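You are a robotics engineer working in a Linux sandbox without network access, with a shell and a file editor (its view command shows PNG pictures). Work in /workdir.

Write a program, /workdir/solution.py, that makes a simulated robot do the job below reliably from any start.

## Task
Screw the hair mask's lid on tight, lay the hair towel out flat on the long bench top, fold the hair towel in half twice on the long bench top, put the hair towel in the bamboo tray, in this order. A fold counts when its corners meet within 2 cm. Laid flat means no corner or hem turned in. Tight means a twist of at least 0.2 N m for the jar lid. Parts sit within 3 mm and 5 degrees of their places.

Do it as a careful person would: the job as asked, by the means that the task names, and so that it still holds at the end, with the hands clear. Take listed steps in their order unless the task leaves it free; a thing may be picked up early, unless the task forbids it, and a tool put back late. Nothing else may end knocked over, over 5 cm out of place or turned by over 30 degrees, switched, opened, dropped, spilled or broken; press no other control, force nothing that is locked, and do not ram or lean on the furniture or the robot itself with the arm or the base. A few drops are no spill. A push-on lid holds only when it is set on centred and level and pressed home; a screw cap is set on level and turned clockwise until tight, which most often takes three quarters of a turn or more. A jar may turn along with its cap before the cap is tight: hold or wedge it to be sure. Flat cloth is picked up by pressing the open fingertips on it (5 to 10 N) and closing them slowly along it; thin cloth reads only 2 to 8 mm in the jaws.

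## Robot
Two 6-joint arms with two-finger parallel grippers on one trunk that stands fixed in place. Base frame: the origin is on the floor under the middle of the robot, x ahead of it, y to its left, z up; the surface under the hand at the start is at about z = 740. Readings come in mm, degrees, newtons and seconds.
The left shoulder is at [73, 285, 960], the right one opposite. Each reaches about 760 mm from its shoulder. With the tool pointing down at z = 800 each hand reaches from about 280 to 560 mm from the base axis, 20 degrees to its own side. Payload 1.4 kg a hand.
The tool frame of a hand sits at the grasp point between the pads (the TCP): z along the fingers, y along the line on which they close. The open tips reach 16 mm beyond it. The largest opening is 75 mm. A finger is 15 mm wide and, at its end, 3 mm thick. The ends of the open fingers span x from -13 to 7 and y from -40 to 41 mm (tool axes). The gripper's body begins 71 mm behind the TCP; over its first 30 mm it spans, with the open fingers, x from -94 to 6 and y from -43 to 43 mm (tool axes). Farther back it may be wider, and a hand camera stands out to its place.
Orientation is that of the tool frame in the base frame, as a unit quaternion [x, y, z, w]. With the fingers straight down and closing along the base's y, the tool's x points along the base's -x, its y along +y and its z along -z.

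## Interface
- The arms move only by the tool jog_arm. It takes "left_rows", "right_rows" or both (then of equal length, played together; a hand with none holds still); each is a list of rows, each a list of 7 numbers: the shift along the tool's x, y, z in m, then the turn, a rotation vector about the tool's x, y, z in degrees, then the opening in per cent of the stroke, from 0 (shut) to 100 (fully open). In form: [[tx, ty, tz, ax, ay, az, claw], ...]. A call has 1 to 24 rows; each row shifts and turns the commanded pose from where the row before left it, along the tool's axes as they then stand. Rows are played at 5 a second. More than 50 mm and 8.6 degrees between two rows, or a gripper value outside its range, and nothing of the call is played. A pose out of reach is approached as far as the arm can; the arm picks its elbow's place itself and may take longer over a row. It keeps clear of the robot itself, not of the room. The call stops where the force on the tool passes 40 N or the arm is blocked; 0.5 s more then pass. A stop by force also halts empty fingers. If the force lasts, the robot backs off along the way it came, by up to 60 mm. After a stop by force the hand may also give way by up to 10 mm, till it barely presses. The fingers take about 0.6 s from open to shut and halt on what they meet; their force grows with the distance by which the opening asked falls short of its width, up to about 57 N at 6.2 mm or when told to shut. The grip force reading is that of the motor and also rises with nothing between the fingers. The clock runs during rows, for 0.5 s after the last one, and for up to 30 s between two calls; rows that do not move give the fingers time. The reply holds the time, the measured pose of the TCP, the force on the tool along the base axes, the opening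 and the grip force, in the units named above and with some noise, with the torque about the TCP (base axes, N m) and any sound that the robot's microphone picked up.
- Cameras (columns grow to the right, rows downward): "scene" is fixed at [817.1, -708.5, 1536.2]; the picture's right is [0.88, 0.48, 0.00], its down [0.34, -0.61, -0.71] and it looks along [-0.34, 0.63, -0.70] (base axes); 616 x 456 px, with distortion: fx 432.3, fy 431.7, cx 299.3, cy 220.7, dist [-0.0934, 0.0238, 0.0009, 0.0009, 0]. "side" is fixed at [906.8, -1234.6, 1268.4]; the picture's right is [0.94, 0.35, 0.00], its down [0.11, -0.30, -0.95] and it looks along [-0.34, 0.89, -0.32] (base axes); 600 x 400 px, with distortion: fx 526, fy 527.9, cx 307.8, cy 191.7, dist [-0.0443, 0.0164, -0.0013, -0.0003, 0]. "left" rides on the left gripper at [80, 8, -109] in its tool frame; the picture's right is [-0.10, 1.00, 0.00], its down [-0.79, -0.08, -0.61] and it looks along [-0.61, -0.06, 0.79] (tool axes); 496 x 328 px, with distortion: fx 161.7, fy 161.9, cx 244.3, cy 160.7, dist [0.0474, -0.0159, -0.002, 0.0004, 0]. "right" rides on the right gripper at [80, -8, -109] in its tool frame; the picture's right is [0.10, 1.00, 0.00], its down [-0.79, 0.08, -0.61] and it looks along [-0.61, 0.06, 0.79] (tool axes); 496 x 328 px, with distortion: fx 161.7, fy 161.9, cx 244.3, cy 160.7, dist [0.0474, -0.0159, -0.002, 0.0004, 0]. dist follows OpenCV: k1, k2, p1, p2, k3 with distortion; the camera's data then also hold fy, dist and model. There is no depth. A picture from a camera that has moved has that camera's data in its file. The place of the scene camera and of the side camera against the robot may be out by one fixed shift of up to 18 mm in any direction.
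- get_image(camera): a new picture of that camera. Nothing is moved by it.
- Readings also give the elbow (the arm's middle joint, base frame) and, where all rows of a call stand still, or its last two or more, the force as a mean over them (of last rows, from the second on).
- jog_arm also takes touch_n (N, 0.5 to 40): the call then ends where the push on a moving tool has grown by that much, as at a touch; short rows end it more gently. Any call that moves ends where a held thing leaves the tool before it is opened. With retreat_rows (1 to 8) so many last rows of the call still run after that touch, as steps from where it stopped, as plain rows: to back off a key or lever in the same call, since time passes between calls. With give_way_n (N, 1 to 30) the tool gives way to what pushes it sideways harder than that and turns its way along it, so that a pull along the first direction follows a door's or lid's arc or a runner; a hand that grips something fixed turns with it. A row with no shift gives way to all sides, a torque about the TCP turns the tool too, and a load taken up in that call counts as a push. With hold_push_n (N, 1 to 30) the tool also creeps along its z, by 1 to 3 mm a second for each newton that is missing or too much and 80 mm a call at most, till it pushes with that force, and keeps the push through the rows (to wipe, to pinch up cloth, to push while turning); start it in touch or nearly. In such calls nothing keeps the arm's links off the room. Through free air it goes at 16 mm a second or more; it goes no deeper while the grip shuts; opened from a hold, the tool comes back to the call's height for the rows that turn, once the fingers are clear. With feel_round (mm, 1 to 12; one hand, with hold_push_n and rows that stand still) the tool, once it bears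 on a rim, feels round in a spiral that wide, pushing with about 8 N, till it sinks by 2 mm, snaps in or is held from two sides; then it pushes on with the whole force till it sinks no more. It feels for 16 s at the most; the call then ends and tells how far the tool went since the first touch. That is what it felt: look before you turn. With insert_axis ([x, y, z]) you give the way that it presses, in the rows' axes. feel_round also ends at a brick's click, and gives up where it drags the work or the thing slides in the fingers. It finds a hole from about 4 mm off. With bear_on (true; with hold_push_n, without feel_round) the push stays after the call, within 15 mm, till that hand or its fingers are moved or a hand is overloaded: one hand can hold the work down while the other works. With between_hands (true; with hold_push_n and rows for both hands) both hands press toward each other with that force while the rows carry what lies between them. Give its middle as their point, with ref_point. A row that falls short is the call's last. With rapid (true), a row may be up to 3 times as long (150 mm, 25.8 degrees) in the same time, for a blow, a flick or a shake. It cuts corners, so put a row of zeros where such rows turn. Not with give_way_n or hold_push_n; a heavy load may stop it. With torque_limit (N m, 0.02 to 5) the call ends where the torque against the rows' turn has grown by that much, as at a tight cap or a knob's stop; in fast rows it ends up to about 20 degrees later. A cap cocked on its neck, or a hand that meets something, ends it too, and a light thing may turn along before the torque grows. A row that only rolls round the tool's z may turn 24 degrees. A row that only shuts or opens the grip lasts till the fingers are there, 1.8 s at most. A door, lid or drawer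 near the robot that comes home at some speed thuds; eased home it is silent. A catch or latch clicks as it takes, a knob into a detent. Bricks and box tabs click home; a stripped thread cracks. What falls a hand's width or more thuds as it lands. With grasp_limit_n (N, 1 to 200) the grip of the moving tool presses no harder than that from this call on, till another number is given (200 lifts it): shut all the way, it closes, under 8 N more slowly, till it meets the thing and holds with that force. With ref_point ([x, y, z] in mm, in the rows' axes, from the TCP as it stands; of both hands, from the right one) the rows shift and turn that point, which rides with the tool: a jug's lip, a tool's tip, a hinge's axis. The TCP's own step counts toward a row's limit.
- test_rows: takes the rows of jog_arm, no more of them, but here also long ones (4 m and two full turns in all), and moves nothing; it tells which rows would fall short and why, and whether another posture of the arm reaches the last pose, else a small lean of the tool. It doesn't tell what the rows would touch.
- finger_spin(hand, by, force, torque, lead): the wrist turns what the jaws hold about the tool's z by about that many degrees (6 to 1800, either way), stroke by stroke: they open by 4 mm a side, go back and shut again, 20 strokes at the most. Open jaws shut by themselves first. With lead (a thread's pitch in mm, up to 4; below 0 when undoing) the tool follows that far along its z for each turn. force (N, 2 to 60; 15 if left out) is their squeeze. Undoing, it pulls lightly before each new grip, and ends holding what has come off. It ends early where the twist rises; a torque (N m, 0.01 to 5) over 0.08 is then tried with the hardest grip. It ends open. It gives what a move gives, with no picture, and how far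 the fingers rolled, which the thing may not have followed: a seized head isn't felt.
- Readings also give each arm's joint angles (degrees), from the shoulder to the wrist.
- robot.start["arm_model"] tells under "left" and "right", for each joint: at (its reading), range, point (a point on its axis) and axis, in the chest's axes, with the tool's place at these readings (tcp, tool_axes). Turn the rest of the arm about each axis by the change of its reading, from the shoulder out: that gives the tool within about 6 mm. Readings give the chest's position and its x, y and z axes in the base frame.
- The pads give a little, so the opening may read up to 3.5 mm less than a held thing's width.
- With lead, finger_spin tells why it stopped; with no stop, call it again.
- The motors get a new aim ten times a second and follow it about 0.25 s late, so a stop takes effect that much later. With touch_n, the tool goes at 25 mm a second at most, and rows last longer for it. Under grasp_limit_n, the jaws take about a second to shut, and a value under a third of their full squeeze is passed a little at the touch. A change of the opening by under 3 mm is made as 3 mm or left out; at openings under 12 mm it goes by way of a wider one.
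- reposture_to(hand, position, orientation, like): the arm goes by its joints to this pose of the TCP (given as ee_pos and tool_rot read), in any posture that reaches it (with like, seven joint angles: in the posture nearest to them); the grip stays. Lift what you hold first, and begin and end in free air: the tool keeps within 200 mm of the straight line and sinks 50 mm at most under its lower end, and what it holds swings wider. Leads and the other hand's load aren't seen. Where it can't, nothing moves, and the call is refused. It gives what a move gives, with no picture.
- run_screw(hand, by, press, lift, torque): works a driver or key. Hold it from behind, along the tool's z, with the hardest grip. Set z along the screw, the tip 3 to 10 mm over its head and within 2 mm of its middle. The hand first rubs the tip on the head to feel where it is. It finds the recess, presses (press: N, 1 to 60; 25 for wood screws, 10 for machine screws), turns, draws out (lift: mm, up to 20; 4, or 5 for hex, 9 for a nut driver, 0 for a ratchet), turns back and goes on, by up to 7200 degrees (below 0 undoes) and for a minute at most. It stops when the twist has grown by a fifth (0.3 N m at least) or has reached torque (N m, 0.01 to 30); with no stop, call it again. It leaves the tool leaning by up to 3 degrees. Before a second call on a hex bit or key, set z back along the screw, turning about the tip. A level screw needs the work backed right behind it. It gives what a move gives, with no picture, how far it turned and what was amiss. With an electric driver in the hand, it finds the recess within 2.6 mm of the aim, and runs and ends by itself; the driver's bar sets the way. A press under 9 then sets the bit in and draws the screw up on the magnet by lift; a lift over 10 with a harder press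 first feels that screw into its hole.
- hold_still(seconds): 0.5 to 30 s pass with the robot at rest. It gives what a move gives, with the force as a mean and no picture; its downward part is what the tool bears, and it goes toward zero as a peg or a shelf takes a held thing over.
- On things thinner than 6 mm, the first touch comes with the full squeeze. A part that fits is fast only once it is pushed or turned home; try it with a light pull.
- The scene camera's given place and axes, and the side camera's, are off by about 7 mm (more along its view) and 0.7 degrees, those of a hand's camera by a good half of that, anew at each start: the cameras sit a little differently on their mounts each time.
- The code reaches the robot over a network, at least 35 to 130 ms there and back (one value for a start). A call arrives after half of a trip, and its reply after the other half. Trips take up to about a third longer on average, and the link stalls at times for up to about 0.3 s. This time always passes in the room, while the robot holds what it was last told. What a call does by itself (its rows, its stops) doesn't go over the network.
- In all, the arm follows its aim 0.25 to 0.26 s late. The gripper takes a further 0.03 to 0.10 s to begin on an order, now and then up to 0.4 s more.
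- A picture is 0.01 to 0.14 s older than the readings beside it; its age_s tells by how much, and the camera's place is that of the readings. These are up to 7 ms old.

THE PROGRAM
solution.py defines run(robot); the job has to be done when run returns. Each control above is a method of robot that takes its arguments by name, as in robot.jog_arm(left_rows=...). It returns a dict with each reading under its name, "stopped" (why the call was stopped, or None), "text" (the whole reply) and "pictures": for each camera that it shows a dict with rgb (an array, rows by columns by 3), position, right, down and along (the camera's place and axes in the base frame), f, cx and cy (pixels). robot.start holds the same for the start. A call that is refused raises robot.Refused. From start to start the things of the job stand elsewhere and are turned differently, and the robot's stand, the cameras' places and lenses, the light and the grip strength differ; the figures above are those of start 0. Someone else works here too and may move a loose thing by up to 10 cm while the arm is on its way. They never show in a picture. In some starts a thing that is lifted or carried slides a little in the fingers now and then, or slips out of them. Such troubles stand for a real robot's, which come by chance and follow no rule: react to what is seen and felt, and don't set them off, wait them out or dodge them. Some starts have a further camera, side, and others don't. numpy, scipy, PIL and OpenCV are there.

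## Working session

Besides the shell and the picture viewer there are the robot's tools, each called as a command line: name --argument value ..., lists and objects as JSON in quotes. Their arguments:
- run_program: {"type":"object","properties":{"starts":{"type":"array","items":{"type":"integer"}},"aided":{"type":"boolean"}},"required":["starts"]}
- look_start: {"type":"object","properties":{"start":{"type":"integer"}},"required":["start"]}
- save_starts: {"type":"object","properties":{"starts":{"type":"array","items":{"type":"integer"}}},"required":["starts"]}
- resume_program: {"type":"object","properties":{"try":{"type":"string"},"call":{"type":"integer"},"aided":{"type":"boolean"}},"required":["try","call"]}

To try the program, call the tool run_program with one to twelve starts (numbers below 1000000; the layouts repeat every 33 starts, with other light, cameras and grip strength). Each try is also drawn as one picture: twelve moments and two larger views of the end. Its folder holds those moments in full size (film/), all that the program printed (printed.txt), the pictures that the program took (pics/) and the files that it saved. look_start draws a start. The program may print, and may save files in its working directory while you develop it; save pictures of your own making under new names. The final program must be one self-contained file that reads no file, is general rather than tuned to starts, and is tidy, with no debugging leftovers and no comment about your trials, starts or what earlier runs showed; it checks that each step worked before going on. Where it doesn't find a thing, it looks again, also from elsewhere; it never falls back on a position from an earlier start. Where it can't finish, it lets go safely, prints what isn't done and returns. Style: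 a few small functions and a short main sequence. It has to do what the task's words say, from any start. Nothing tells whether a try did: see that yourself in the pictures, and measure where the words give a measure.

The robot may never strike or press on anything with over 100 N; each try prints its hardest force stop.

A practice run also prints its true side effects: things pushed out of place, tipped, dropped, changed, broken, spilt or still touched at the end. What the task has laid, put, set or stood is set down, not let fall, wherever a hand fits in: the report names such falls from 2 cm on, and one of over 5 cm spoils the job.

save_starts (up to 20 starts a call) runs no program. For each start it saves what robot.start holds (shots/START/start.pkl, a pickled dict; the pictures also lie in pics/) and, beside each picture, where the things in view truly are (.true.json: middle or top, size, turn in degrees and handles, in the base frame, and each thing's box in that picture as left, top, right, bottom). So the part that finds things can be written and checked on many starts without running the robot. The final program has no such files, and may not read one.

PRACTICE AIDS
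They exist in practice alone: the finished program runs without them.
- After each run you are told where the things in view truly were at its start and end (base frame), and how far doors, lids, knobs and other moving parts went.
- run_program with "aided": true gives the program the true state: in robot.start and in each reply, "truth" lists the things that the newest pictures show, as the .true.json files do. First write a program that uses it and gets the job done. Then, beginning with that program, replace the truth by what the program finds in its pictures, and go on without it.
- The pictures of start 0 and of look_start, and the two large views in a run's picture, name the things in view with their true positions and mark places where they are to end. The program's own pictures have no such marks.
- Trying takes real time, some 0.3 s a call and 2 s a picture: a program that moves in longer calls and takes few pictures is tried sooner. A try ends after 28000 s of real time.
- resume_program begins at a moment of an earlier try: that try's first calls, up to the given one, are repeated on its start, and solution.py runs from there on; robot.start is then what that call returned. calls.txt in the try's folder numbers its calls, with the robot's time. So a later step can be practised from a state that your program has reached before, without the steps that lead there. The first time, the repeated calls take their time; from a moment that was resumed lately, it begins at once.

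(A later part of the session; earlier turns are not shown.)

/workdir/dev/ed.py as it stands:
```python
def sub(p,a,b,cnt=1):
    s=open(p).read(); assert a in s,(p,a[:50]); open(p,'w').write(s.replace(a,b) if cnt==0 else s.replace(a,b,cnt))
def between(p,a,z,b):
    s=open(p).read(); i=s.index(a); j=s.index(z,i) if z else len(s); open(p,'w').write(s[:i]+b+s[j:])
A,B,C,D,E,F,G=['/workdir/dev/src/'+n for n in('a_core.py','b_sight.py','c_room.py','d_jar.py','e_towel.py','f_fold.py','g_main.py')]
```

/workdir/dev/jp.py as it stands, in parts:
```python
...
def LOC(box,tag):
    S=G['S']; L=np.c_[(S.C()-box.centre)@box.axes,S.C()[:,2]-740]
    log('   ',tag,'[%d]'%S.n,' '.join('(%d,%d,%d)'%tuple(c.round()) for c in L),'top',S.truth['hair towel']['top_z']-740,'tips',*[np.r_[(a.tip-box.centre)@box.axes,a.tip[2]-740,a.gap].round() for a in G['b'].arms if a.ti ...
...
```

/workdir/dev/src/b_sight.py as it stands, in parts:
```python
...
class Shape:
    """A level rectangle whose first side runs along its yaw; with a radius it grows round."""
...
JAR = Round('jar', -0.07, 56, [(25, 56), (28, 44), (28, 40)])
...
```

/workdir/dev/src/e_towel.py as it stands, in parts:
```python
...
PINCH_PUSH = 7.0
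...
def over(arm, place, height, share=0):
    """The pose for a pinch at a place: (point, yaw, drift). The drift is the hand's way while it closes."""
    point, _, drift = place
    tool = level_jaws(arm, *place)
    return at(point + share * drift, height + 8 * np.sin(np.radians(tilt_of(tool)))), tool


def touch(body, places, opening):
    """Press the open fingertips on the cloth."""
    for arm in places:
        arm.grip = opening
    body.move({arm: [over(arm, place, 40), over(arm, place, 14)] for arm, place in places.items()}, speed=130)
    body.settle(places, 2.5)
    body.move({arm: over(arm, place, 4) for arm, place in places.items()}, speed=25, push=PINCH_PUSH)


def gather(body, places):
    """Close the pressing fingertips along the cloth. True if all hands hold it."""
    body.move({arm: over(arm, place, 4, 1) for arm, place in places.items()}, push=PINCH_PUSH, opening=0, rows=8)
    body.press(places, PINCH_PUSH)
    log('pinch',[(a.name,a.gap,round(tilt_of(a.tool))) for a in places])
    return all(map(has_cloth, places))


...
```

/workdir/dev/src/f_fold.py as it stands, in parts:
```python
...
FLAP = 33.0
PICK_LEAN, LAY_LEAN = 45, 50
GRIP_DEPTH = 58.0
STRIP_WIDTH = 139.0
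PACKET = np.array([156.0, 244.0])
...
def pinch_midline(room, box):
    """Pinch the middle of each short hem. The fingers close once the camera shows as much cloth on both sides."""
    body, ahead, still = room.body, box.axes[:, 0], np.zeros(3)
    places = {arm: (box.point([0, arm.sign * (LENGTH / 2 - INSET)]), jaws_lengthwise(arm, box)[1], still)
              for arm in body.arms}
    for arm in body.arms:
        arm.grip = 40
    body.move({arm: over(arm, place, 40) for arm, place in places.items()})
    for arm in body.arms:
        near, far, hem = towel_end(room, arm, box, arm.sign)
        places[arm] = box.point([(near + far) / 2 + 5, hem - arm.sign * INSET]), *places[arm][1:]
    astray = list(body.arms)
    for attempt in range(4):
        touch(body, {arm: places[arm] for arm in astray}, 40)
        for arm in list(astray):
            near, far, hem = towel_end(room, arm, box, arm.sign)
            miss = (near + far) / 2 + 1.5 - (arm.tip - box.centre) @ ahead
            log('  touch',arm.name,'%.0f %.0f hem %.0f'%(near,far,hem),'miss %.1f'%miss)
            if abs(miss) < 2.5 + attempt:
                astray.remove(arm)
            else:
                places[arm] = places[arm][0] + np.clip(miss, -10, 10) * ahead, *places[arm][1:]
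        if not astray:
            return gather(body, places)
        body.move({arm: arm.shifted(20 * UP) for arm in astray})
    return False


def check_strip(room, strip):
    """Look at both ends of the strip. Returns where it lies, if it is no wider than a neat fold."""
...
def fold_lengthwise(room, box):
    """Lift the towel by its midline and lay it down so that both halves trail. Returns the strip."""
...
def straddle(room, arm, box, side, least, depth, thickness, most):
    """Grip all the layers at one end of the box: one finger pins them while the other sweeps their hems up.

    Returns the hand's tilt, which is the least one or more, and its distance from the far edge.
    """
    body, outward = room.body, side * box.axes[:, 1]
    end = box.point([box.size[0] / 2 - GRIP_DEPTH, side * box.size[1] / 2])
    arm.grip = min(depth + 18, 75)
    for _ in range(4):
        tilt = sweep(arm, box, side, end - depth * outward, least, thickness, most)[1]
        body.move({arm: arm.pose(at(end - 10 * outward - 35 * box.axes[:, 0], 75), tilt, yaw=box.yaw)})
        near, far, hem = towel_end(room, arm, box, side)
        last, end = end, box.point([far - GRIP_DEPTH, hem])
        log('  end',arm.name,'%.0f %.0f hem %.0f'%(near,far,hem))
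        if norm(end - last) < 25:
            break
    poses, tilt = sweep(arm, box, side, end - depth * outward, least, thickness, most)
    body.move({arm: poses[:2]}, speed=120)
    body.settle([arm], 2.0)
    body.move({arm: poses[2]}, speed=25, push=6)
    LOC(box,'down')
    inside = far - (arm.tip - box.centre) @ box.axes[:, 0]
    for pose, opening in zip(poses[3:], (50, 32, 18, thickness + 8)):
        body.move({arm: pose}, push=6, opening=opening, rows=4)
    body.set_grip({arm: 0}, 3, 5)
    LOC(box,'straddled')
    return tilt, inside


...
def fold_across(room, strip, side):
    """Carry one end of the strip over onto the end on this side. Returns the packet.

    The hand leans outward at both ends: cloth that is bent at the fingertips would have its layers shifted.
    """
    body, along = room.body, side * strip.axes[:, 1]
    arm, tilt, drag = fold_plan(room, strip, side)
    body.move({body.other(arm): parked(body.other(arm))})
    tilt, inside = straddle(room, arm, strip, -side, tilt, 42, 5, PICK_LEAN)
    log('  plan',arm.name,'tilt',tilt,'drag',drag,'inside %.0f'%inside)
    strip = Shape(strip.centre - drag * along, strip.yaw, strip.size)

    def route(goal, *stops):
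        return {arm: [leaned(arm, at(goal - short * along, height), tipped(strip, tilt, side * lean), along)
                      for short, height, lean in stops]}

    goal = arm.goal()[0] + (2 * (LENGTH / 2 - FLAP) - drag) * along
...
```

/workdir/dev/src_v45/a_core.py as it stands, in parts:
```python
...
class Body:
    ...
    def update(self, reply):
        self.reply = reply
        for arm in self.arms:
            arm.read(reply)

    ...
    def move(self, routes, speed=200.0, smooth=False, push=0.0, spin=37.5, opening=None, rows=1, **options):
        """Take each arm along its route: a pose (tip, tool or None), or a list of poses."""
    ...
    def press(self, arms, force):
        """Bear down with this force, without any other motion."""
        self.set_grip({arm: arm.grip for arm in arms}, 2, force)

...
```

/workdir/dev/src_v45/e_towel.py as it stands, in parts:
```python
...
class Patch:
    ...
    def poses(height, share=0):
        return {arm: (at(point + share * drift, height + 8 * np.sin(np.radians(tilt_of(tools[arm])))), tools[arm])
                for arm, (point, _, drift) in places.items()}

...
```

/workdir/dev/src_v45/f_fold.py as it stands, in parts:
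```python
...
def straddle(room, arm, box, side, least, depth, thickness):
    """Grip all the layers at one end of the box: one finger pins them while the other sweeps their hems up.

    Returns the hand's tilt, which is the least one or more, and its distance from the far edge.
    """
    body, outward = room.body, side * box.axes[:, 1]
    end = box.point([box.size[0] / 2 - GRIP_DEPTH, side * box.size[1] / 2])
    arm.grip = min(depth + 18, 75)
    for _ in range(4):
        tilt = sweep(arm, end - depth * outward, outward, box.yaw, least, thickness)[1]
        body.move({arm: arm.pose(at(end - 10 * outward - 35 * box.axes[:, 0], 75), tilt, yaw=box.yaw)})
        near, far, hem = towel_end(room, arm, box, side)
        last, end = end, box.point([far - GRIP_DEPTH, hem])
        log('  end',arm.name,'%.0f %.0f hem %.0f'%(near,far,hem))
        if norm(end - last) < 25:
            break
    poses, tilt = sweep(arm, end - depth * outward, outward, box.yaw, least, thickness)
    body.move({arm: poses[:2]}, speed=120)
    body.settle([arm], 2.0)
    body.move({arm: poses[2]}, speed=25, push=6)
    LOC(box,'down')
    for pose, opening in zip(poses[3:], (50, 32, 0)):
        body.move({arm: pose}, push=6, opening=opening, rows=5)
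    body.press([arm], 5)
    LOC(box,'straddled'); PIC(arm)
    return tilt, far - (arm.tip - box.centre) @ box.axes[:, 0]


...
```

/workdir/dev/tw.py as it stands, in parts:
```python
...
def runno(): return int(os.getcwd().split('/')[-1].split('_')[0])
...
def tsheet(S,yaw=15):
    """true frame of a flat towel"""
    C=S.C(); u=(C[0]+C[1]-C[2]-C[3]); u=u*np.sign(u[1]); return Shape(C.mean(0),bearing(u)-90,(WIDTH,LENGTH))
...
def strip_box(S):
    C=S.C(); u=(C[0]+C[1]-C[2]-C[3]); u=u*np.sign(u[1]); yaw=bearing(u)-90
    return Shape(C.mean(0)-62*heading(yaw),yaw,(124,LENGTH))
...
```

View /tmp/a.png

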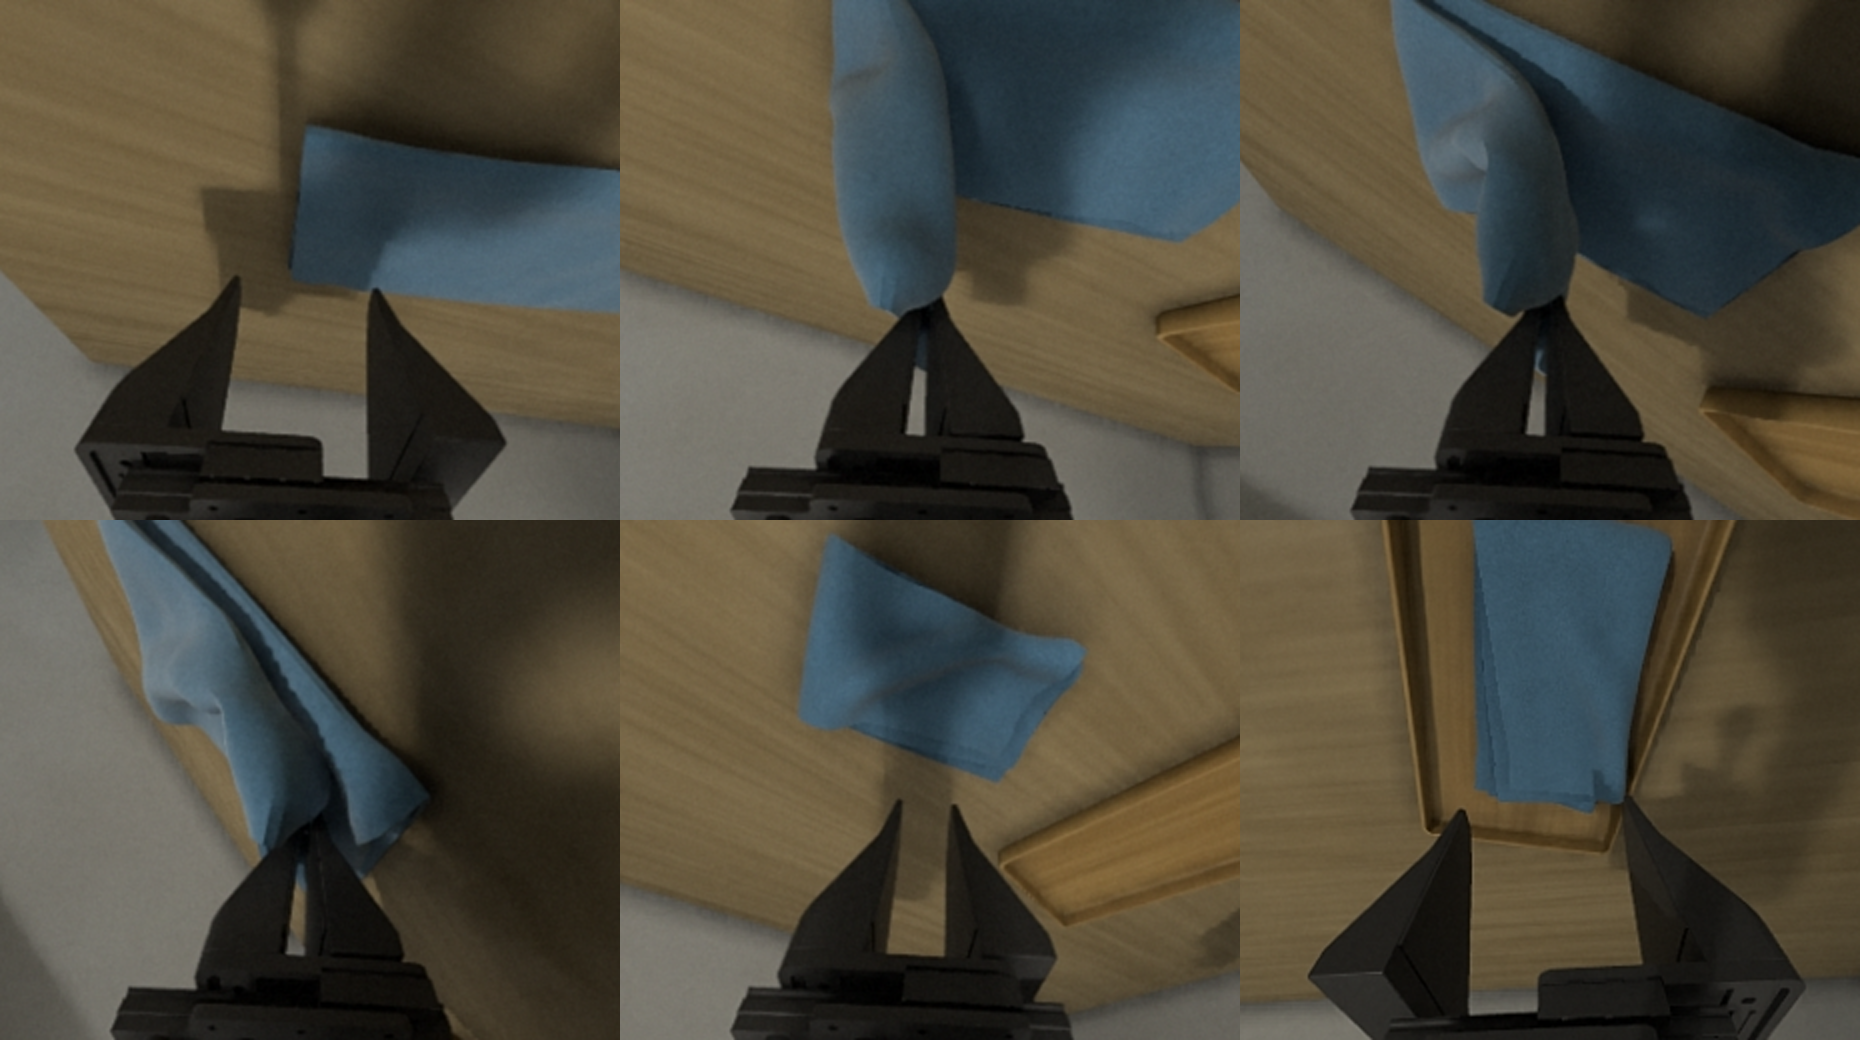

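```bash
cd /workdir; for r in 40 41 42 43 44 45 46 47; do for d in runs/0${r}_*; do if grep -q "straddled" $d/log.txt 2>/dev/null; then echo "== $d"; grep -E "^ +(down|straddled|up|over|risen|after the second|the first fold|laid|in the tray)" $d/log.txt | awk '/down|straddled/{s=1} /the first fold/{print} s{print}' | cut -c1-130 | head -16; fi; done; done 2>/dev/null | head -120
```

```text
== runs/045_start13
    the first fold [184] (57,216,5) (62,211,8) (53,-222,11) (49,-221,3) top 21.0 tips [ -7. 137. 168.  22.] [   2. -123.  167.   2
    down [193] (57,216,5) (62,211,8) (53,-222,11) (48,-221,3) top 21.0 tips [   2. -209.    4.   60.]
    straddled [197] (61,202,5) (65,198,8) (49,-227,14) (36,-228,3) top 28.0 tips [   4. -197.    6.    8.]
    up [200] (61,202,5) (65,198,8) (57,26,149) (29,12,134) top 159.0 tips [  8.  48. 136.   6.]
    over [205] (66,207,5) (70,203,9) (61,167,36) (17,154,26) top 56.0 tips [ 12. 187.  23.   6.]
    risen [207] (66,204,3) (70,200,7) (67,230,6) (65,216,20) top 32.0 tips [  7. 188.  77.  50.]
    down [217] (55,89,3) (59,85,7) (55,113,6) (51,98,25) top 32.0 tips [-2. 86.  2. 75.]
    straddled [221] (48,67,6) (56,73,9) (40,87,12) (58,75,27) top 48.0 tips [ 1. 54.  7.  9.]
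    up [223] (49,31,221) (59,36,224) (43,52,227) (59,40,242) top 262.0 tips [  2.  20. 226.   9.]
    over [232] (43,70,22) (52,70,26) (37,87,39) (52,70,56) top 67.0 tips [-2. 64. 25.  9.]
== runs/045_start15
    the first fold [191] (55,207,4) (61,203,9) (53,-230,12) (45,-228,3) top 25.0 tips [ -2. 114. 167.  22.] [   9. -132.  167.   2
    the first fold [326] (67,209,9) (59,207,3) (48,-227,3) (52,-227,9) top 20.0 tips [  4. 115. 167.  22.] [  13. -130.  168.   22
    down [334] (67,209,9) (59,207,3) (47,-226,3) (51,-227,9) top 21.0 tips [   2. -214.    4.   60.]
    straddled [338] (67,194,9) (59,194,3) (42,-223,4) (45,-230,16) top 33.0 tips [   6. -203.    5.    9.]
    up [341] (67,194,9) (59,194,3) (52,28,132) (54,25,147) top 154.0 tips [ 13.  40. 130.   7.]
    over [346] (70,211,11) (61,211,3) (56,166,27) (59,164,41) top 56.0 tips [ 20. 183.  25.   7.]
    risen [348] (69,206,8) (59,205,3) (59,209,22) (62,227,13) top 36.0 tips [ 16. 178.  69.  50.]
    down [362] (54,94,9) (46,94,3) (43,97,26) (47,114,15) top 36.0 tips [-6. 86.  2. 74.]
    straddled [366] (52,78,15) (43,73,4) (37,85,48) (41,76,20) top 53.0 tips [-4. 54.  9. 12.]
    up [368] (54,41,232) (46,35,220) (39,46,265) (42,38,237) top 268.0 tips [ -2.  16. 229.  12.]
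    over [376] (49,79,31) (41,76,16) (35,70,69) (42,75,38) top 69.0 tips [ 0. 55. 19. 11.]
== runs/045_start16
    the first fold [310] (49,-222,3) (67,-220,10) (68,213,8) (61,209,3) top 18.0 tips [  4. 132. 167.  22.] [   0. -113.  132.   2
    the first fold [510] (58,-224,3) (66,-221,12) (66,212,7) (57,211,3) top 18.0 tips [  2. 125. 171.  22.] [  22. -127.  161.   2
    down [519] (58,-224,4) (66,-221,12) (66,212,7) (57,211,3) top 18.0 tips [   8. -212.   -1.   60.]
    straddled [523] (48,-207,9) (56,-222,15) (68,197,8) (60,197,3) top 34.0 tips [   7. -199.   -1.    7.]
    up [526] (50,32,136) (59,22,150) (68,197,8) (60,197,3) top 160.0 tips [ 13.  43. 130.   7.]
    over [531] (47,175,27) (57,167,40) (70,203,8) (61,203,3) top 53.0 tips [  7. 188.  19.   7.]
    risen [533] (52,212,29) (64,231,10) (70,203,8) (61,203,3) top 41.0 tips [  8. 189.  74.  50.]
    down [546] (43,88,33) (56,109,9) (63,82,8) (53,81,3) top 38.0 tips [-4. 85.  5. 74.]
    straddled [550] (40,79,48) (47,88,21) (54,78,8) (44,76,3) top 49.0 tips [-4. 53. 10. 10.]
    up [552] (45,35,267) (50,44,237) (58,31,227) (43,41,218) top 267.0 tips [ -0.  10. 230.   9.]
    over [560] (35,61,69) (52,78,37) (60,66,24) (46,75,17) top 69.0 tips [-1. 50. 22.  9.]
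== runs/045_start23
    the first fold [409] (67,209,8) (59,206,3) (58,-229,6) (58,-226,13) top 19.0 tips [ 18. 111. 177.  22.] [  24. -131.  177.   2
    down [415] (67,209,8) (59,206,3) (58,-229,6) (58,-226,13) top 19.0 tips [  -4. -214.    4.   60.]
    straddled [419] (67,198,8) (59,197,3) (49,-234,3) (55,-233,12) top 32.0 tips [   2. -201.    5.    8.]
    up [422] (67,198,8) (59,197,3) (64,6,136) (65,5,152) top 161.0 tips [ 10.  37. 140.   8.]
    over [427] (65,204,8) (57,203,3) (66,158,29) (70,163,44) top 50.0 tips [  8. 193.  26.   8.]
    risen [429] (66,203,7) (58,202,3) (78,215,15) (79,228,3) top 34.0 tips [  9. 189.  83.  50.]
== runs/045_start24
    the first fold [211] (59,214,4) (62,212,9) (69,-224,11) (64,-222,3) top 17.0 tips [ -4. 128. 170.  22.] [  30. -129.  170.   2
    down [218] (59,214,4) (62,212,9) (68,-224,12) (64,-222,3) top 17.0 tips [  11. -211.   -0.   60.]
    straddled [222] (62,205,4) (65,201,9) (53,-220,7) (55,-214,3) top 26.0 tips [   9. -199.    1.    9.]
    up [225] (62,205,4) (65,201,9) (51,17,145) (32,5,126) top 158.0 tips [ 10.  40. 135.   8.]
    over [229] (63,207,4) (66,203,9) (46,168,35) (24,157,33) top 60.0 tips [  5. 194.  21.   8.]
    risen [231] (65,201,3) (68,199,8) (58,223,9) (57,199,31) top 32.0 tips [  6. 195.  80.  50.]
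    down [239] (66,91,3) (70,88,8) (60,113,7) (53,83,39) top 39.0 tips [13. 88.  5. 75.]
    straddled [243] (60,70,16) (64,69,21) (57,70,10) (50,80,44) top 51.0 tips [12. 58. 10. 10.]
    up [245] (64,31,234) (68,30,239) (60,35,234) (54,37,268) top 268.0 tips [ 16.  18. 233.   9.]
    over [253] (42,80,16) (46,72,30) (37,75,25) (28,65,64) top 64.0 tips [-1. 55. 23.  9.]
== runs/045_start5
    the first fold [136] (56,204,3) (62,211,8) (72,-222,7) (38,-233,3) top 25.0 tips [ -0. 109. 169.  22.] [  -0. -136.  167.   22
    down [145] (56,204,3) (62,211,8) (71,-222,6) (38,-233,3) top 25.0 tips [   1. -214.    1.   60.]
    straddled [149] (57,190,3) (64,196,9) (81,-223,19) (42,-214,3) top 35.0 tips [  12. -201.    3.    6.]
    up [152] (57,190,3) (64,196,9) (84,37,156) (41,20,135) top 167.0 tips [ 10.  41. 135.   6.]
    over [157] (56,193,3) (61,201,9) (79,201,44) (42,170,25) top 58.0 tips [  5. 190.  23.   6.]
    risen [159] (56,193,3) (61,201,8) (78,220,3) (46,217,21) top 32.0 tips [  6. 189.  85.  50.]
== runs/046_start13
    down [13] (70,219,3) (54,214,9) (65,-215,9) (58,-218,5) top 22.0 tips [   5. -204.    5.   60.]
    straddled [17] (72,206,3) (56,201,9) (61,-217,24) (50,-221,6) top 28.0 tips [  10. -190.    6.    8.]
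    up [20] (72,206,3) (56,201,9) (69,35,154) (57,25,139) top 157.0 tips [ 14.  54. 133.   8.]
    over [25] (77,209,3) (61,205,9) (62,156,42) (52,145,29) top 57.0 tips [  8. 171.  24.   8.]
    risen [27] (76,202,3) (60,199,9) (64,206,15) (57,197,21) top 38.0 tips [  8. 169.  77.  50.]
== runs/047_start13
    the first fold [7] (70,219,3) (54,214,9) (65,-215,9) (59,-218,5) top 22.0 tips [  3. 178. 155.  22.] [   9. -191.  152.   21.]
    down [13] (75,219,3) (59,215,9) (61,-214,9) (53,-217,5) top 22.0 tips [  -2. -200.    5.   60.]
    straddled [17] (77,201,3) (59,197,9) (42,-216,32) (42,-208,10) top 42.0 tips [   3. -192.    6.    7.]
    up [19] (77,201,3) (59,197,9) (55,42,158) (52,40,135) top 160.0 tips [  9.  52. 131.   6.]
    over [24] (84,201,3) (68,198,9) (52,160,53) (49,152,33) top 56.0 tips [  9. 168.  25.   6.]
    risen [26] (86,203,3) (69,201,8) (68,208,14) (57,189,21) top 48.0 tips [  7. 198.  79.  50.]
    after the second fold [28] (77,108,3) (60,106,8) (60,113,14) (49,94,21) top 48.0 tips
    down [40] (63,102,3) (46,99,8) (45,106,14) (35,86,26) top 45.0 tips [-11.  78.   4.  74.]
    straddled [44] (50,81,4) (41,71,18) (43,71,26) (28,72,53) top 55.0 tips [-12.  49.  12.  12.]
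    up [45] (57,39,224) (45,32,239) (47,34,247) (31,34,274) top 274.0 tips [ -7.  12. 235.  12.]
    over [53] (46,99,18) (42,83,32) (50,77,47) (26,72,68) top 68.0 tips [-1. 59. 22. 11.]
    in the tray [56] (59,117,8) (43,123,12) (46,127,17) (37,113,27) top 49.0 tips [ -2.   2. 200.  70.]
```

```bash
cd /workdir/dev; cat tw.py; python - <<'E'
from ed import *
sub(E,"""    body.move({arm: over(arm, place, 4) for arm, place in places.items()}, speed=25, push=PINCH_PUSH)
""","""    body.move({arm: over(arm, place, 2) for arm, place in places.items()}, speed=25)
    body.press(places, PINCH_PUSH)
""")
sub(E,"over(arm, place, 4, 1) for arm","over(arm, place, 3, 1) for arm")
sub(F,"""    body.move({arm: poses[2]}, speed=25, push=6)
    LOC(box,'down')
    inside = far - (arm.tip - box.centre) @ box.axes[:, 0]
""","""    body.move({arm: poses[2]}, speed=25)
    LOC(box,'touch')
    body.press([arm], 6)
    LOC(box,'down')
""")
sub(F,"    return tilt, inside\n","    return tilt, far - (arm.tip - box.centre) @ box.axes[:, 0]\n")
sub(F,"(near + far) / 2 + 5, hem","(near + far) / 2 + 2, hem")
E
cat > /workdir/solution.py <<'E'
import sys; sys.path.insert(0,'/workdir/dev')
from tw import *
@guard
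def run(S,room,b):
    G['b']=b; room.places={JAR:np.array([250,-560,740.])}; room.slack=30
    box=true_box(S); LOC(box,'start')
    box=fold_lengthwise(room,box)
E
head -c 600 /workdir/runs/039_start13/log.txt
```

```text
from jp import *
import copy
def P(*x): return np.array(x,float)
def boot(robot,fresh=False):
    """Room, from a cached survey where there is one"""
    S=Spy(robot); G['S']=S
    f='/workdir/dev/cache/%d.pkl'%startno()
    if not S.start.get('pictures') or 'left' not in S.start['pictures'] or 'right' not in S.start['pictures'] or 'left_ee_pos' not in S.start:
        r=S.hold_still(seconds=0.5); S.start=dict(r,pictures={c:S.get_image(camera=c)['pictures'][c] for c in ('scene','left','right')})
    room=Room(S)
    if os.path.exists(f) and not fresh:
        D=pickle.load(open(f,'rb'))
        for a in room.body.arms: a.offset=D['off'][a.name]
        room.body.update(room.body.reply)
        for a in room.body.arms: a.rest()
        for n,c in room.cameras.items(): c.error,c.wood,c.light=D['cam'][n]
        for k in('bench','tray','board','heap'): setattr(room,k,Shape(*D[k]))
    else:
        room.survey(); save(room)
    return S,room,room.body
def save(room):
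    D=dict(off={a.name:a.offset for a in room.body.arms},cam={n:(c.error,c.wood,c.light) for n,c in room.cameras.items()})
    for k in('bench','tray','board','heap'): s=getattr(room,k); D[k]=(s.centre,s.yaw,s.size,s.height)
    pickle.dump(D,open('/workdir/dev/cache/%d.pkl'%startno(),'wb'))
def pic(S,*cams): return [S.get_image(camera=c)['pictures'][c] for c in cams]
def ends(S):
    """corners as far-left, far-right, near-left, near-right of a roughly flat towel"""
    C=S.C(); pairs=sorted([(0,3),(1,2)],key=lambda p:-C[list(p),0].sum())
    return [k for p in pairs for k in sorted(p,key=lambda k:-C[k,1])]
def tpinch(b,T,opening=37,push=7,rows=8,h=50):
    """T: arm->(point,tool)"""
    for a in T: a.grip=opening
    b.move({a:(at(p,h),R) for a,(p,R) in T.items()})
    b.move({a:(p+UP*(8*np.sin(np.radians(tilt_of(R)))+5),R) for a,(p,R) in T.items()},speed=100)
    b.settle(list(T))
    b.set_grip({a:opening for a in T},2,push); b.set_grip({a:0 for a in T},rows,push)
def guard(job):
    def run(robot):
        try: job(*boot(robot))
        except Exception:
            import traceback; log('ERROR',*[l.strip()[-90:] for l in traceback.format_exc().split('\n') if 'File' in l or ': ' in l][-4:])
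    return run
def runno(): return int(os.getcwd().split('/')[-1].split('_')[0])
def cbox(S,yaw):
    C=S.C(); return boxed(C,yaw)
def pairs(S,box,tag):
    """long-fold corner offsets in the box's frame: top minus bottom"""
    C=S.C(); out=[]
    for i,j in ((0,1),(2,3)):
        lo,hi=sorted((i,j),key=lambda k:C[k,2]); out.append('%s z%.0f'%(((C[hi]-C[lo])@box.axes).round(),C[hi,2]-740))
    t=S.truth['hair towel']; log(tag,'[%d]'%S.n,*out,'open',t['lies_open'],'top',t['top_z']-740)
def side_places(room,box,v):
    """pinch places on the short hems, v from the middle, by each hand's own picture"""
    b=room.body; out={}
    b.move({a:view(a,box.point([0,200*a.sign]),200) for a in b.arms})
    for a in b.arms:
        pt=Patch(room,[room.look(a.name)],box.point([0,200*a.sign]),200,4)
        L=(pt.points-box.centre)@box.axes; end=L[:,1]*a.sign; m=end>np.percentile(end,99)-60
        lo,hi=L[m,0].min(),L[m,0].max(); mid=(lo+hi)/2; u=end[abs(L[:,0]-mid-v)<10].max()
        C=(G['S'].C()-box.centre)@box.axes; C=C[C[:,1]*a.sign>0]
        log('side',a.name,'%.0f %.0f u %.0f'%(lo,hi,u),'true',np.sort(C[:,0]).round(),C[:,1].round())
        out[a]=box.point([mid+v,(u-27)*a.sign])
    return out
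def tsheet(S,yaw=15):
    """true frame of a flat towel"""
    C=S.C(); u=(C[0]+C[1]-C[2]-C[3]); u=u*np.sign(u[1]); return Shape(C.mean(0),bearing(u)-90,(WIDTH,LENGTH))
def way(b,box,half,yaw,*stops):
    return {a:[a.pose(at(box.point([x,half*a.sign]),h),0,yaw=yaw) for x,h in stops] for a in b.arms}
def loc(S,box,tag):
    L=np.c_[(S.C()-box.centre)@box.axes,S.C()[:,2]-740]; log(tag,'[%d]'%S.n,' '.join('(%d,%d,%d)'%tuple(c.round()) for c in L),'top',S.truth['hair towel']['top_z']-740,'tips',*[np.r_[(a.tip-box.centre)@box.axes,a.tip[2]-740,a.gap].round() for a in G['b'].arms])
def rolled(a,p,yaw,pitch=0): return a.pose(p,pitch,np.clip(wrap(yaw-bearing(p-a.base)),-100,100))
def way(b,box,half,yaw,*stops):
    return {a:[rolled(a,at(box.point([x,half*a.sign]),h),yaw) for x,h in stops] for a in b.arms}
def end_corners(room,a,box):
    """the two corners at this hand's end, by its own picture, in the box's frame"""
    p=room.look(a.name); pt=Patch(room,[p],box.point([0,200*a.sign]),200,4)
    L=(pt.points-box.centre)@box.axes*[1,a.sign]; end=np.percentile(L[:,1],99.5); m=L[:,1]>end-40
    lo,hi=np.percentile(L[m,0],[0.3,99.7]); mid=(lo+hi)/2
    side=[L[(abs(L[:,0]-mid-k*50)<15),1].max() for k in(-1,1)]
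    C=(G['S'].C()-box.centre)@box.axes; C=C[C[:,1]*a.sign>0]
    log('  end',a.name,'%.0f %.0f mid %.1f u'%(lo,hi,mid),np.round(side),'true',np.sort(C[:,0]).round(),C[:,1].round())
    return mid,np.mean(side)
def rolled(a,p,yaw,pitch=0):
    """jaws across the yaw as nearly as the roll allows"""
    for tilt in sorted(range(-20,90),key=lambda t:abs(t-pitch)):
        roll=0
        for _ in range(4): roll=np.clip(roll+wrap(yaw-yaw_of(a.posed(p,tilt,0,roll))),-111,111)
        tool=a.posed(p,tilt,0,roll)
        if a.reaches(p,tool): return p,tool
    raise Trouble('no reach %s'%p)
def way(b,box,half,*stops):
    return {a:[rolled(a,at(box.point([x,half*a.sign]),h),box.yaw-90*a.sign) for x,h in stops] for a in b.arms}
def swung(b,box,half,tools,*stops):
    out={}
    for a in b.arms:
        out[a]=[]
        for x,h,lean in stops:
            p=at(box.point([x,half*a.sign]),h)
            for extra in range(0,60,2):
                tool=rotation(-(lean+extra)*box.axes[:,1])@tools[a]
                if a.reaches(p,tool): break
            else: raise Trouble('no reach %s %s'%(a.name,(x,h,lean)))
            out[a].append((p,tool))
    return out
def swing1(a,box,tool,axis,*stops):
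    """stops: x,y,h,lean about the box's axis"""
    out=[]
    for x,y,h,lean in stops:
        p=at(box.point([x,y]),h)
        for extra in range(0,60,2):
            t=rotation(lean*box.axes[:,axis]); t=rotation(-extra*(t@tool)[:,1])@t@tool
            if a.reaches(p,t): break
        else: raise Trouble('no reach %s %s'%(a.name,(x,y,h,lean)))
        if extra: log('  extra',extra,x,y,h)
        out.append((p,t))
    return {a:out}
def strip_box(S):
    C=S.C(); u=(C[0]+C[1]-C[2]-C[3]); u=u*np.sign(u[1]); yaw=bearing(u)-90
    return Shape(C.mean(0)-62*heading(yaw),yaw,(124,LENGTH))
def seen(room,a,box,tag=''):
    pt=Patch(room,[room.look(a.name)],box.centre,260,6); L=(pt.points-box.centre)@box.axes
    m=abs(L[:,0])<30; c=abs(L[:,1])<60
    log('  seen',tag,'u',L[m,1].min().round(),L[m,1].max().round(),'v',L[c,0].min().round(),L[c,0].max().round()); return (L[c,0].min()+L[c,0].max())/2,(L[m,1].min()+L[m,1].max())/2
def leaned(arm, point, tool, toward, least=0):
    for lean in range(least, 75, 2):
        turned = rotation(lean * np.cross(toward, UP)) @ tool
        if arm.reaches(point, turned): return point, turned
    raise Trouble('no reach %s'%point)
def low_look(S,room,box,tag):
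    """left hand looks at the open end from low down"""
    b=room.body; a=b.left; a.grip=75
    b.move({b.right:parked(b.right),a:a.pose(at(box.point([30,150]),90),20,yaw=box.yaw-90)})
    b.move({a:a.pose(at(box.point([30,140]),25),42,yaw=box.yaw-90)}); pic(S,'left'); LOC(box,tag)
    b.move({a:a.pose(at(box.point([30,150]),90),20,yaw=box.yaw-90)})
start [4] (-131,219,3) (131,214,3) (126,-216,8) (-126,-217,3) top 11.0 tips [-99. 180. 167.  44.] [ -90. -168.  172.   44.]
  end left -137 137 mid 0.1 u [206. 203.] true [-131.  131.] [219. 214.]
  end right -129 134 mid 2.4 u [216. 221.] true [-126.  126.] [-216. -217.]
pinch [('left', 3.9, 2), ('right', 4.7, 26)]
pinched [12] (-114,221,3) (101,213,3) (112,-220,3) (-112,-216,3) top 19.0 tips [ -3. 194.  -1.   4.] [   1. -205.    8.    5.]
  end left -120 96 mid -12.1 u [218. 208.] true [-114.  101.] [221. 213.]
  end right -116 117 mid 0.5 u [216. 225.] true [-112.  112.] [-220. -216.]
up [1
```

```bash
cd /workdir; sed -i 's/true_box(S)/tsheet(S)/' solution.py
```

```text
(no output)
```

resume_program --try "runs/029_start13" --call 82 --aided true

```text
start 13: the program ran to its end; ended at 170 s after 39 calls; force stops 1, the hardest at 40 N; side effects: none; picture: runs/049_start13/film.png
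truly, at the start (base frame, mm): hair mask jar middle [363.0, -487.0, 768.0], turned 156.0 degrees; jar lid middle [368.0, -353.0, 753.0], turned -7.0 degrees; hair towel middle [632.0, -355.0, 760.0], its own corners [[559.0, -262.0, 743.0], [686.0, -261.0, 743.0], [757.0, -326.0, 752.0], [597.0, -461.0, 750.0]], 28% lying open; long bench top top [635.0, 135.0, 740.0], turned -90.0 degrees; towel basket top [472.0, 290.0, 745.0], turned -104.0 degrees; jar board middle [343.0, -277.0, 744.0], turned -111.0 degrees; bamboo tray middle [472.0, 290.0, 755.0], turned -104.0 degrees
truly, at the end (base frame, mm): hair mask jar middle [363.0, -487.0, 768.0], turned 156.0 degrees; jar lid middle [368.0, -354.0, 753.0], turned -7.0 degrees; hair towel middle [493.0, -136.0, 747.0], its own corners [[495.0, 90.0, 743.0], [505.0, 87.0, 745.0], [599.0, -334.0, 750.0], [588.0, -336.0, 744.0]], 51% lying open; long bench top top [635.0, 135.0, 740.0], turned -90.0 degrees; towel basket top [472.0, 290.0, 745.0], turned -104.0 degrees; jar board middle [343.0, -277.0, 744.0], turned -111.0 degrees; bamboo tray middle [472.0, 290.0, 755.0], turned -104.0 degrees
```

```bash
cd /workdir; cat runs/049_start13/log.txt | cut -c1-200; tail -3 runs/049_start13/calls.txt
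```

```text
    start [4] (-131,219,3) (131,214,3) (126,-216,8) (-126,-217,3) top 11.0 tips [-99. 180. 167.  44.] [ -90. -168.  172.   44.]
  touch left -139 119 hem 213 miss -3.6
  touch right -130 134 hem -219 miss 1.7
  touch left -138 120 hem 213 miss 1.6
pinch [('left', 3.5, 0), ('right', 3.6, 27)]
    pinched [27] (-116,219,3) (112,215,3) (114,-220,3) (-110,-218,3) top 19.0 tips [ -8. 200.  -1.   4.] [   3. -205.    7.    4.]
    up [28] (96,216,27) (107,210,31) (102,-215,32) (87,-219,30) top 160.0 tips [ 87. 202. 145.   3.] [  84. -204.  152.    4.]
    over [34] (-3,221,3) (7,216,5) (-6,-216,10) (-17,-215,4) top 26.0 tips [-122.  207.   15.    3.] [-121. -207.   16.    4.]
  strip end left -79 56 hem 216 width 134
  strip end right -78 57 hem -215 width 135
    the first fold [39] (53,221,3) (62,216,5) (51,-215,10) (39,-215,4) top 20.0 tips [  7. 183. 143.  23.] [  -1. -187.  156.   22.]
    PAIRS 01 10 23 11 | 03 436 12 431 | all 437 open 0.51
119 169.7 s jog_arm
120 169.8 s get_image
121 169.9 s get_image
```

```bash
cd /workdir/dev; python - <<'E'
from ed import *
sub(F,"(near + far) / 2 + 2, hem","(near + far) / 2 + 6, hem")
sub(F,"(near + far) / 2 + 1.5 -","(near + far) / 2 + 5.5 -")
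sub(F,"STRIP_WIDTH = 139.0","STRIP_WIDTH = 131.0")
sub(F,"straddle(room, arm, strip, -side, tilt, 42, 5, PICK_LEAN)","straddle(room, arm, strip, -side, tilt, FLAP + 9, 5, PICK_LEAN)")
E
cat > /workdir/solution.py <<'E'
import sys; sys.path.insert(0,'/workdir/dev')
from tw import *
V={50:dict(GRIP_DEPTH=32.,FLAP=33.),51:dict(GRIP_DEPTH=32.,FLAP=22.),52:dict(GRIP_DEPTH=45.,FLAP=22.),53:dict(GRIP_DEPTH=32.,FLAP=22.,PICK_LEAN=25,LAY_LEAN=30)}
@guard
def run(S,room,b):
    G['b']=b; room.places={JAR:np.array([250,-560,740.])}; room.slack=30
    v=V[runno()]; log(v); dv.__dict__.update(v)
    if S.truth['hair towel']['lies_open']>0.8:
        box=fold_lengthwise(room,tsheet(S)); log('FOLD1',S.n)
    else:
        box=strip_box(S); box=Shape(box.centre,box.yaw,(131,436)); box=check_strip(room,box)
    p=fold_across(room,box,1)
E
```

```text
(no output)
```

resume_program --try "runs/029_start13" --call 82 --aided true

```text
start 13: the program ran to its end; ended at 156 s after 25 calls; force stops 0; side effects: hair towel is still touched; picture: runs/050_start13/film.png
truly, at the start (base frame, mm): hair mask jar middle [363.0, -487.0, 768.0], turned 156.0 degrees; jar lid middle [368.0, -353.0, 753.0], turned -7.0 degrees; hair towel middle [632.0, -355.0, 760.0], its own corners [[559.0, -262.0, 743.0], [686.0, -261.0, 743.0], [757.0, -326.0, 752.0], [597.0, -461.0, 750.0]], 28% lying open; long bench top top [635.0, 135.0, 740.0], turned -90.0 degrees; towel basket top [472.0, 290.0, 745.0], turned -104.0 degrees; jar board middle [343.0, -277.0, 744.0], turned -111.0 degrees; bamboo tray middle [472.0, 290.0, 755.0], turned -104.0 degrees
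truly, at the end (base frame, mm): hair mask jar middle [363.0, -487.0, 768.0], turned 156.0 degrees; jar lid middle [368.0, -354.0, 753.0], turned -7.0 degrees; hair towel middle [549.0, -126.0, 743.0], its own corners [[384.0, 60.0, 743.0], [610.0, 113.0, 743.0], [719.0, -309.0, 743.0], [484.0, -362.0, 743.0]], 95% lying open; long bench top top [635.0, 135.0, 740.0], turned -90.0 degrees; towel basket top [472.0, 290.0, 745.0], turned -104.0 degrees; bamboo tray middle [472.0, 290.0, 755.0], turned -104.0 degrees; jar board middle [343.0, -277.0, 744.0], turned -111.0 degrees
```

```bash
cd /workdir; cat runs/050_start13/log.txt | cut -c1-200; ls runs/050_start13/pics | grep png | tail -8
```

```text
{'GRIP_DEPTH': 32.0, 'FLAP': 33.0}
  touch left -138 119 hem 213 miss -3.7
  touch right -129 136 hem -218 miss 1.9
  touch left -139 119 hem 213 miss -0.2
pinch [('left', 4.8, 1), ('right', 0.0, 33)]
ERROR try: job(*boot(robot)) File "solution.py", line 9, in run File "/workdir/dev/src/f_fold.py", line 135, in fold_lengthwise dv.Trouble: the towel could not be pinched at its middle
105_scene.png
106_left.png
107_right.png
109_left.png
110_right.png
119_left.png
120_right.png
128_left.png
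```

```bash
cd /workdir; python - <<'E'
import cv2,numpy as np
ims=[cv2.imread('runs/050_start13/pics/%s.png'%n) for n in ('110_right','120_right')]+[cv2.imread('runs/049_start13/pics/120_right.png')]
ims=[cv2.resize(i[0:260,90:400],None,fx=2,fy=2,interpolation=cv2.INTER_CUBIC) for i in ims]
e=cv2.imread(sorted(__import__('glob').glob('runs/050_start13/film/*'))[-1]); e=cv2.resize(e,None,fx=1860/e.shape[1]/2,fy=1860/e.shape[1]/2)
cv2.imwrite('/tmp/a.png',np.vstack([np.hstack(ims),np.hstack([e,e*0])]))
E
tail -22 runs/050_start13/calls.txt
```

```text
86 131.2 s get_image
87 134.1 s jog_arm
88 134.2 s get_image
89 134.4 s get_image
90 135.8 s jog_arm
91 136.7 s jog_arm
92 137.5 s jog_arm
93 138.5 s jog_arm
94 139.3 s jog_arm
95 140.5 s jog_arm
96 141.6 s jog_arm
97 141.6 s get_image
98 141.8 s get_image
99 142.6 s jog_arm
100 143.6 s jog_arm
101 144.4 s jog_arm
102 145.2 s jog_arm
103 146.4 s jog_arm
104 147.6 s jog_arm
105 147.7 s get_image
106 155.2 s jog_arm
107 156.2 s jog_arm[ WARN:0@0.024] global loadsave.cpp:275 findDecoder imread_('runs/049_start13/pics/120_right.png'): can't open/read file: check file path/integrity
Traceback (most recent call last):
  File "<stdin>", line 3, in <module>
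TypeError: 'NoneType' object is not subscriptable
```

View /tmp/a.png

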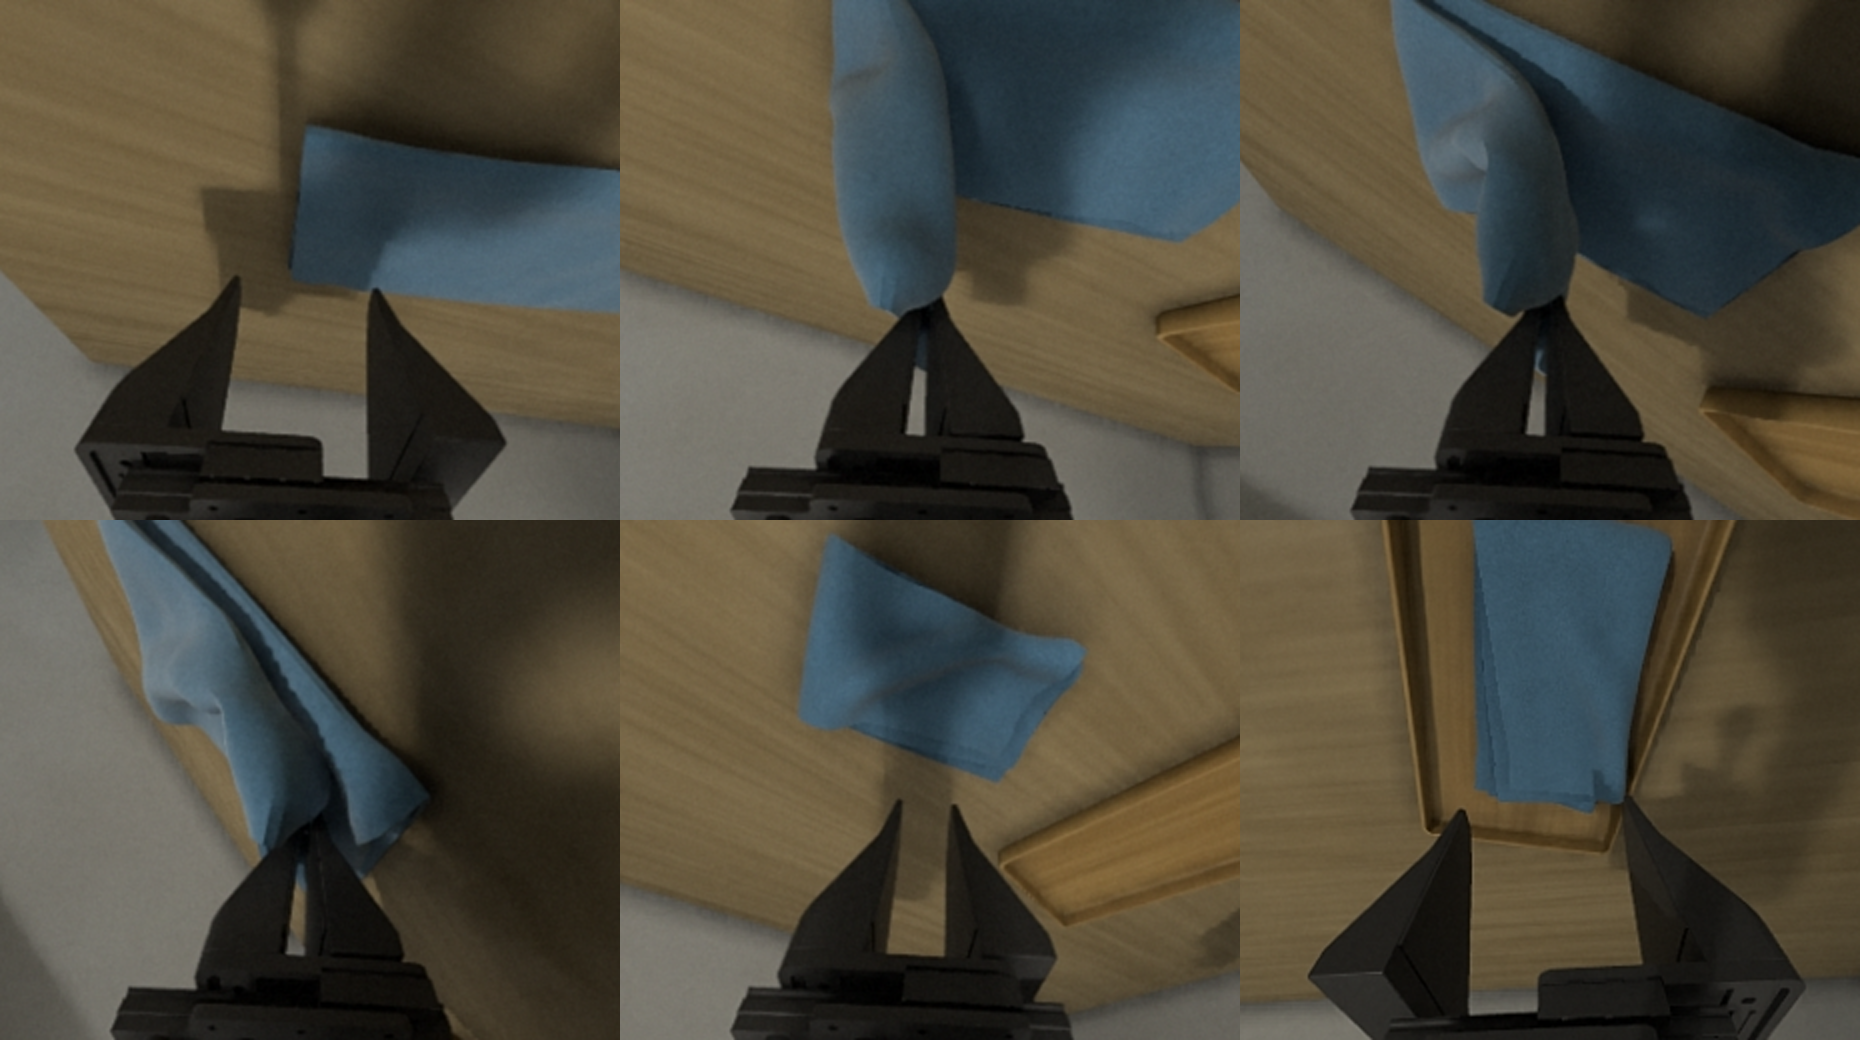

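```bash
cd /workdir; python - <<'E'
import cv2,numpy as np,glob
ims=[cv2.imread('runs/050_start13/pics/%s.png'%n) for n in ('110_right','120_right')]
ims=[cv2.resize(i[0:260,90:400],None,fx=2,fy=2,interpolation=cv2.INTER_CUBIC) for i in ims]
e=cv2.imread('runs/050_start13/film.png')[600:]; e=cv2.resize(e,(1240,int(e.shape[0]*1240/e.shape[1])))
cv2.imwrite('/tmp/a.png',np.vstack([np.hstack(ims),e]))
E
```

```text
(no output)
```

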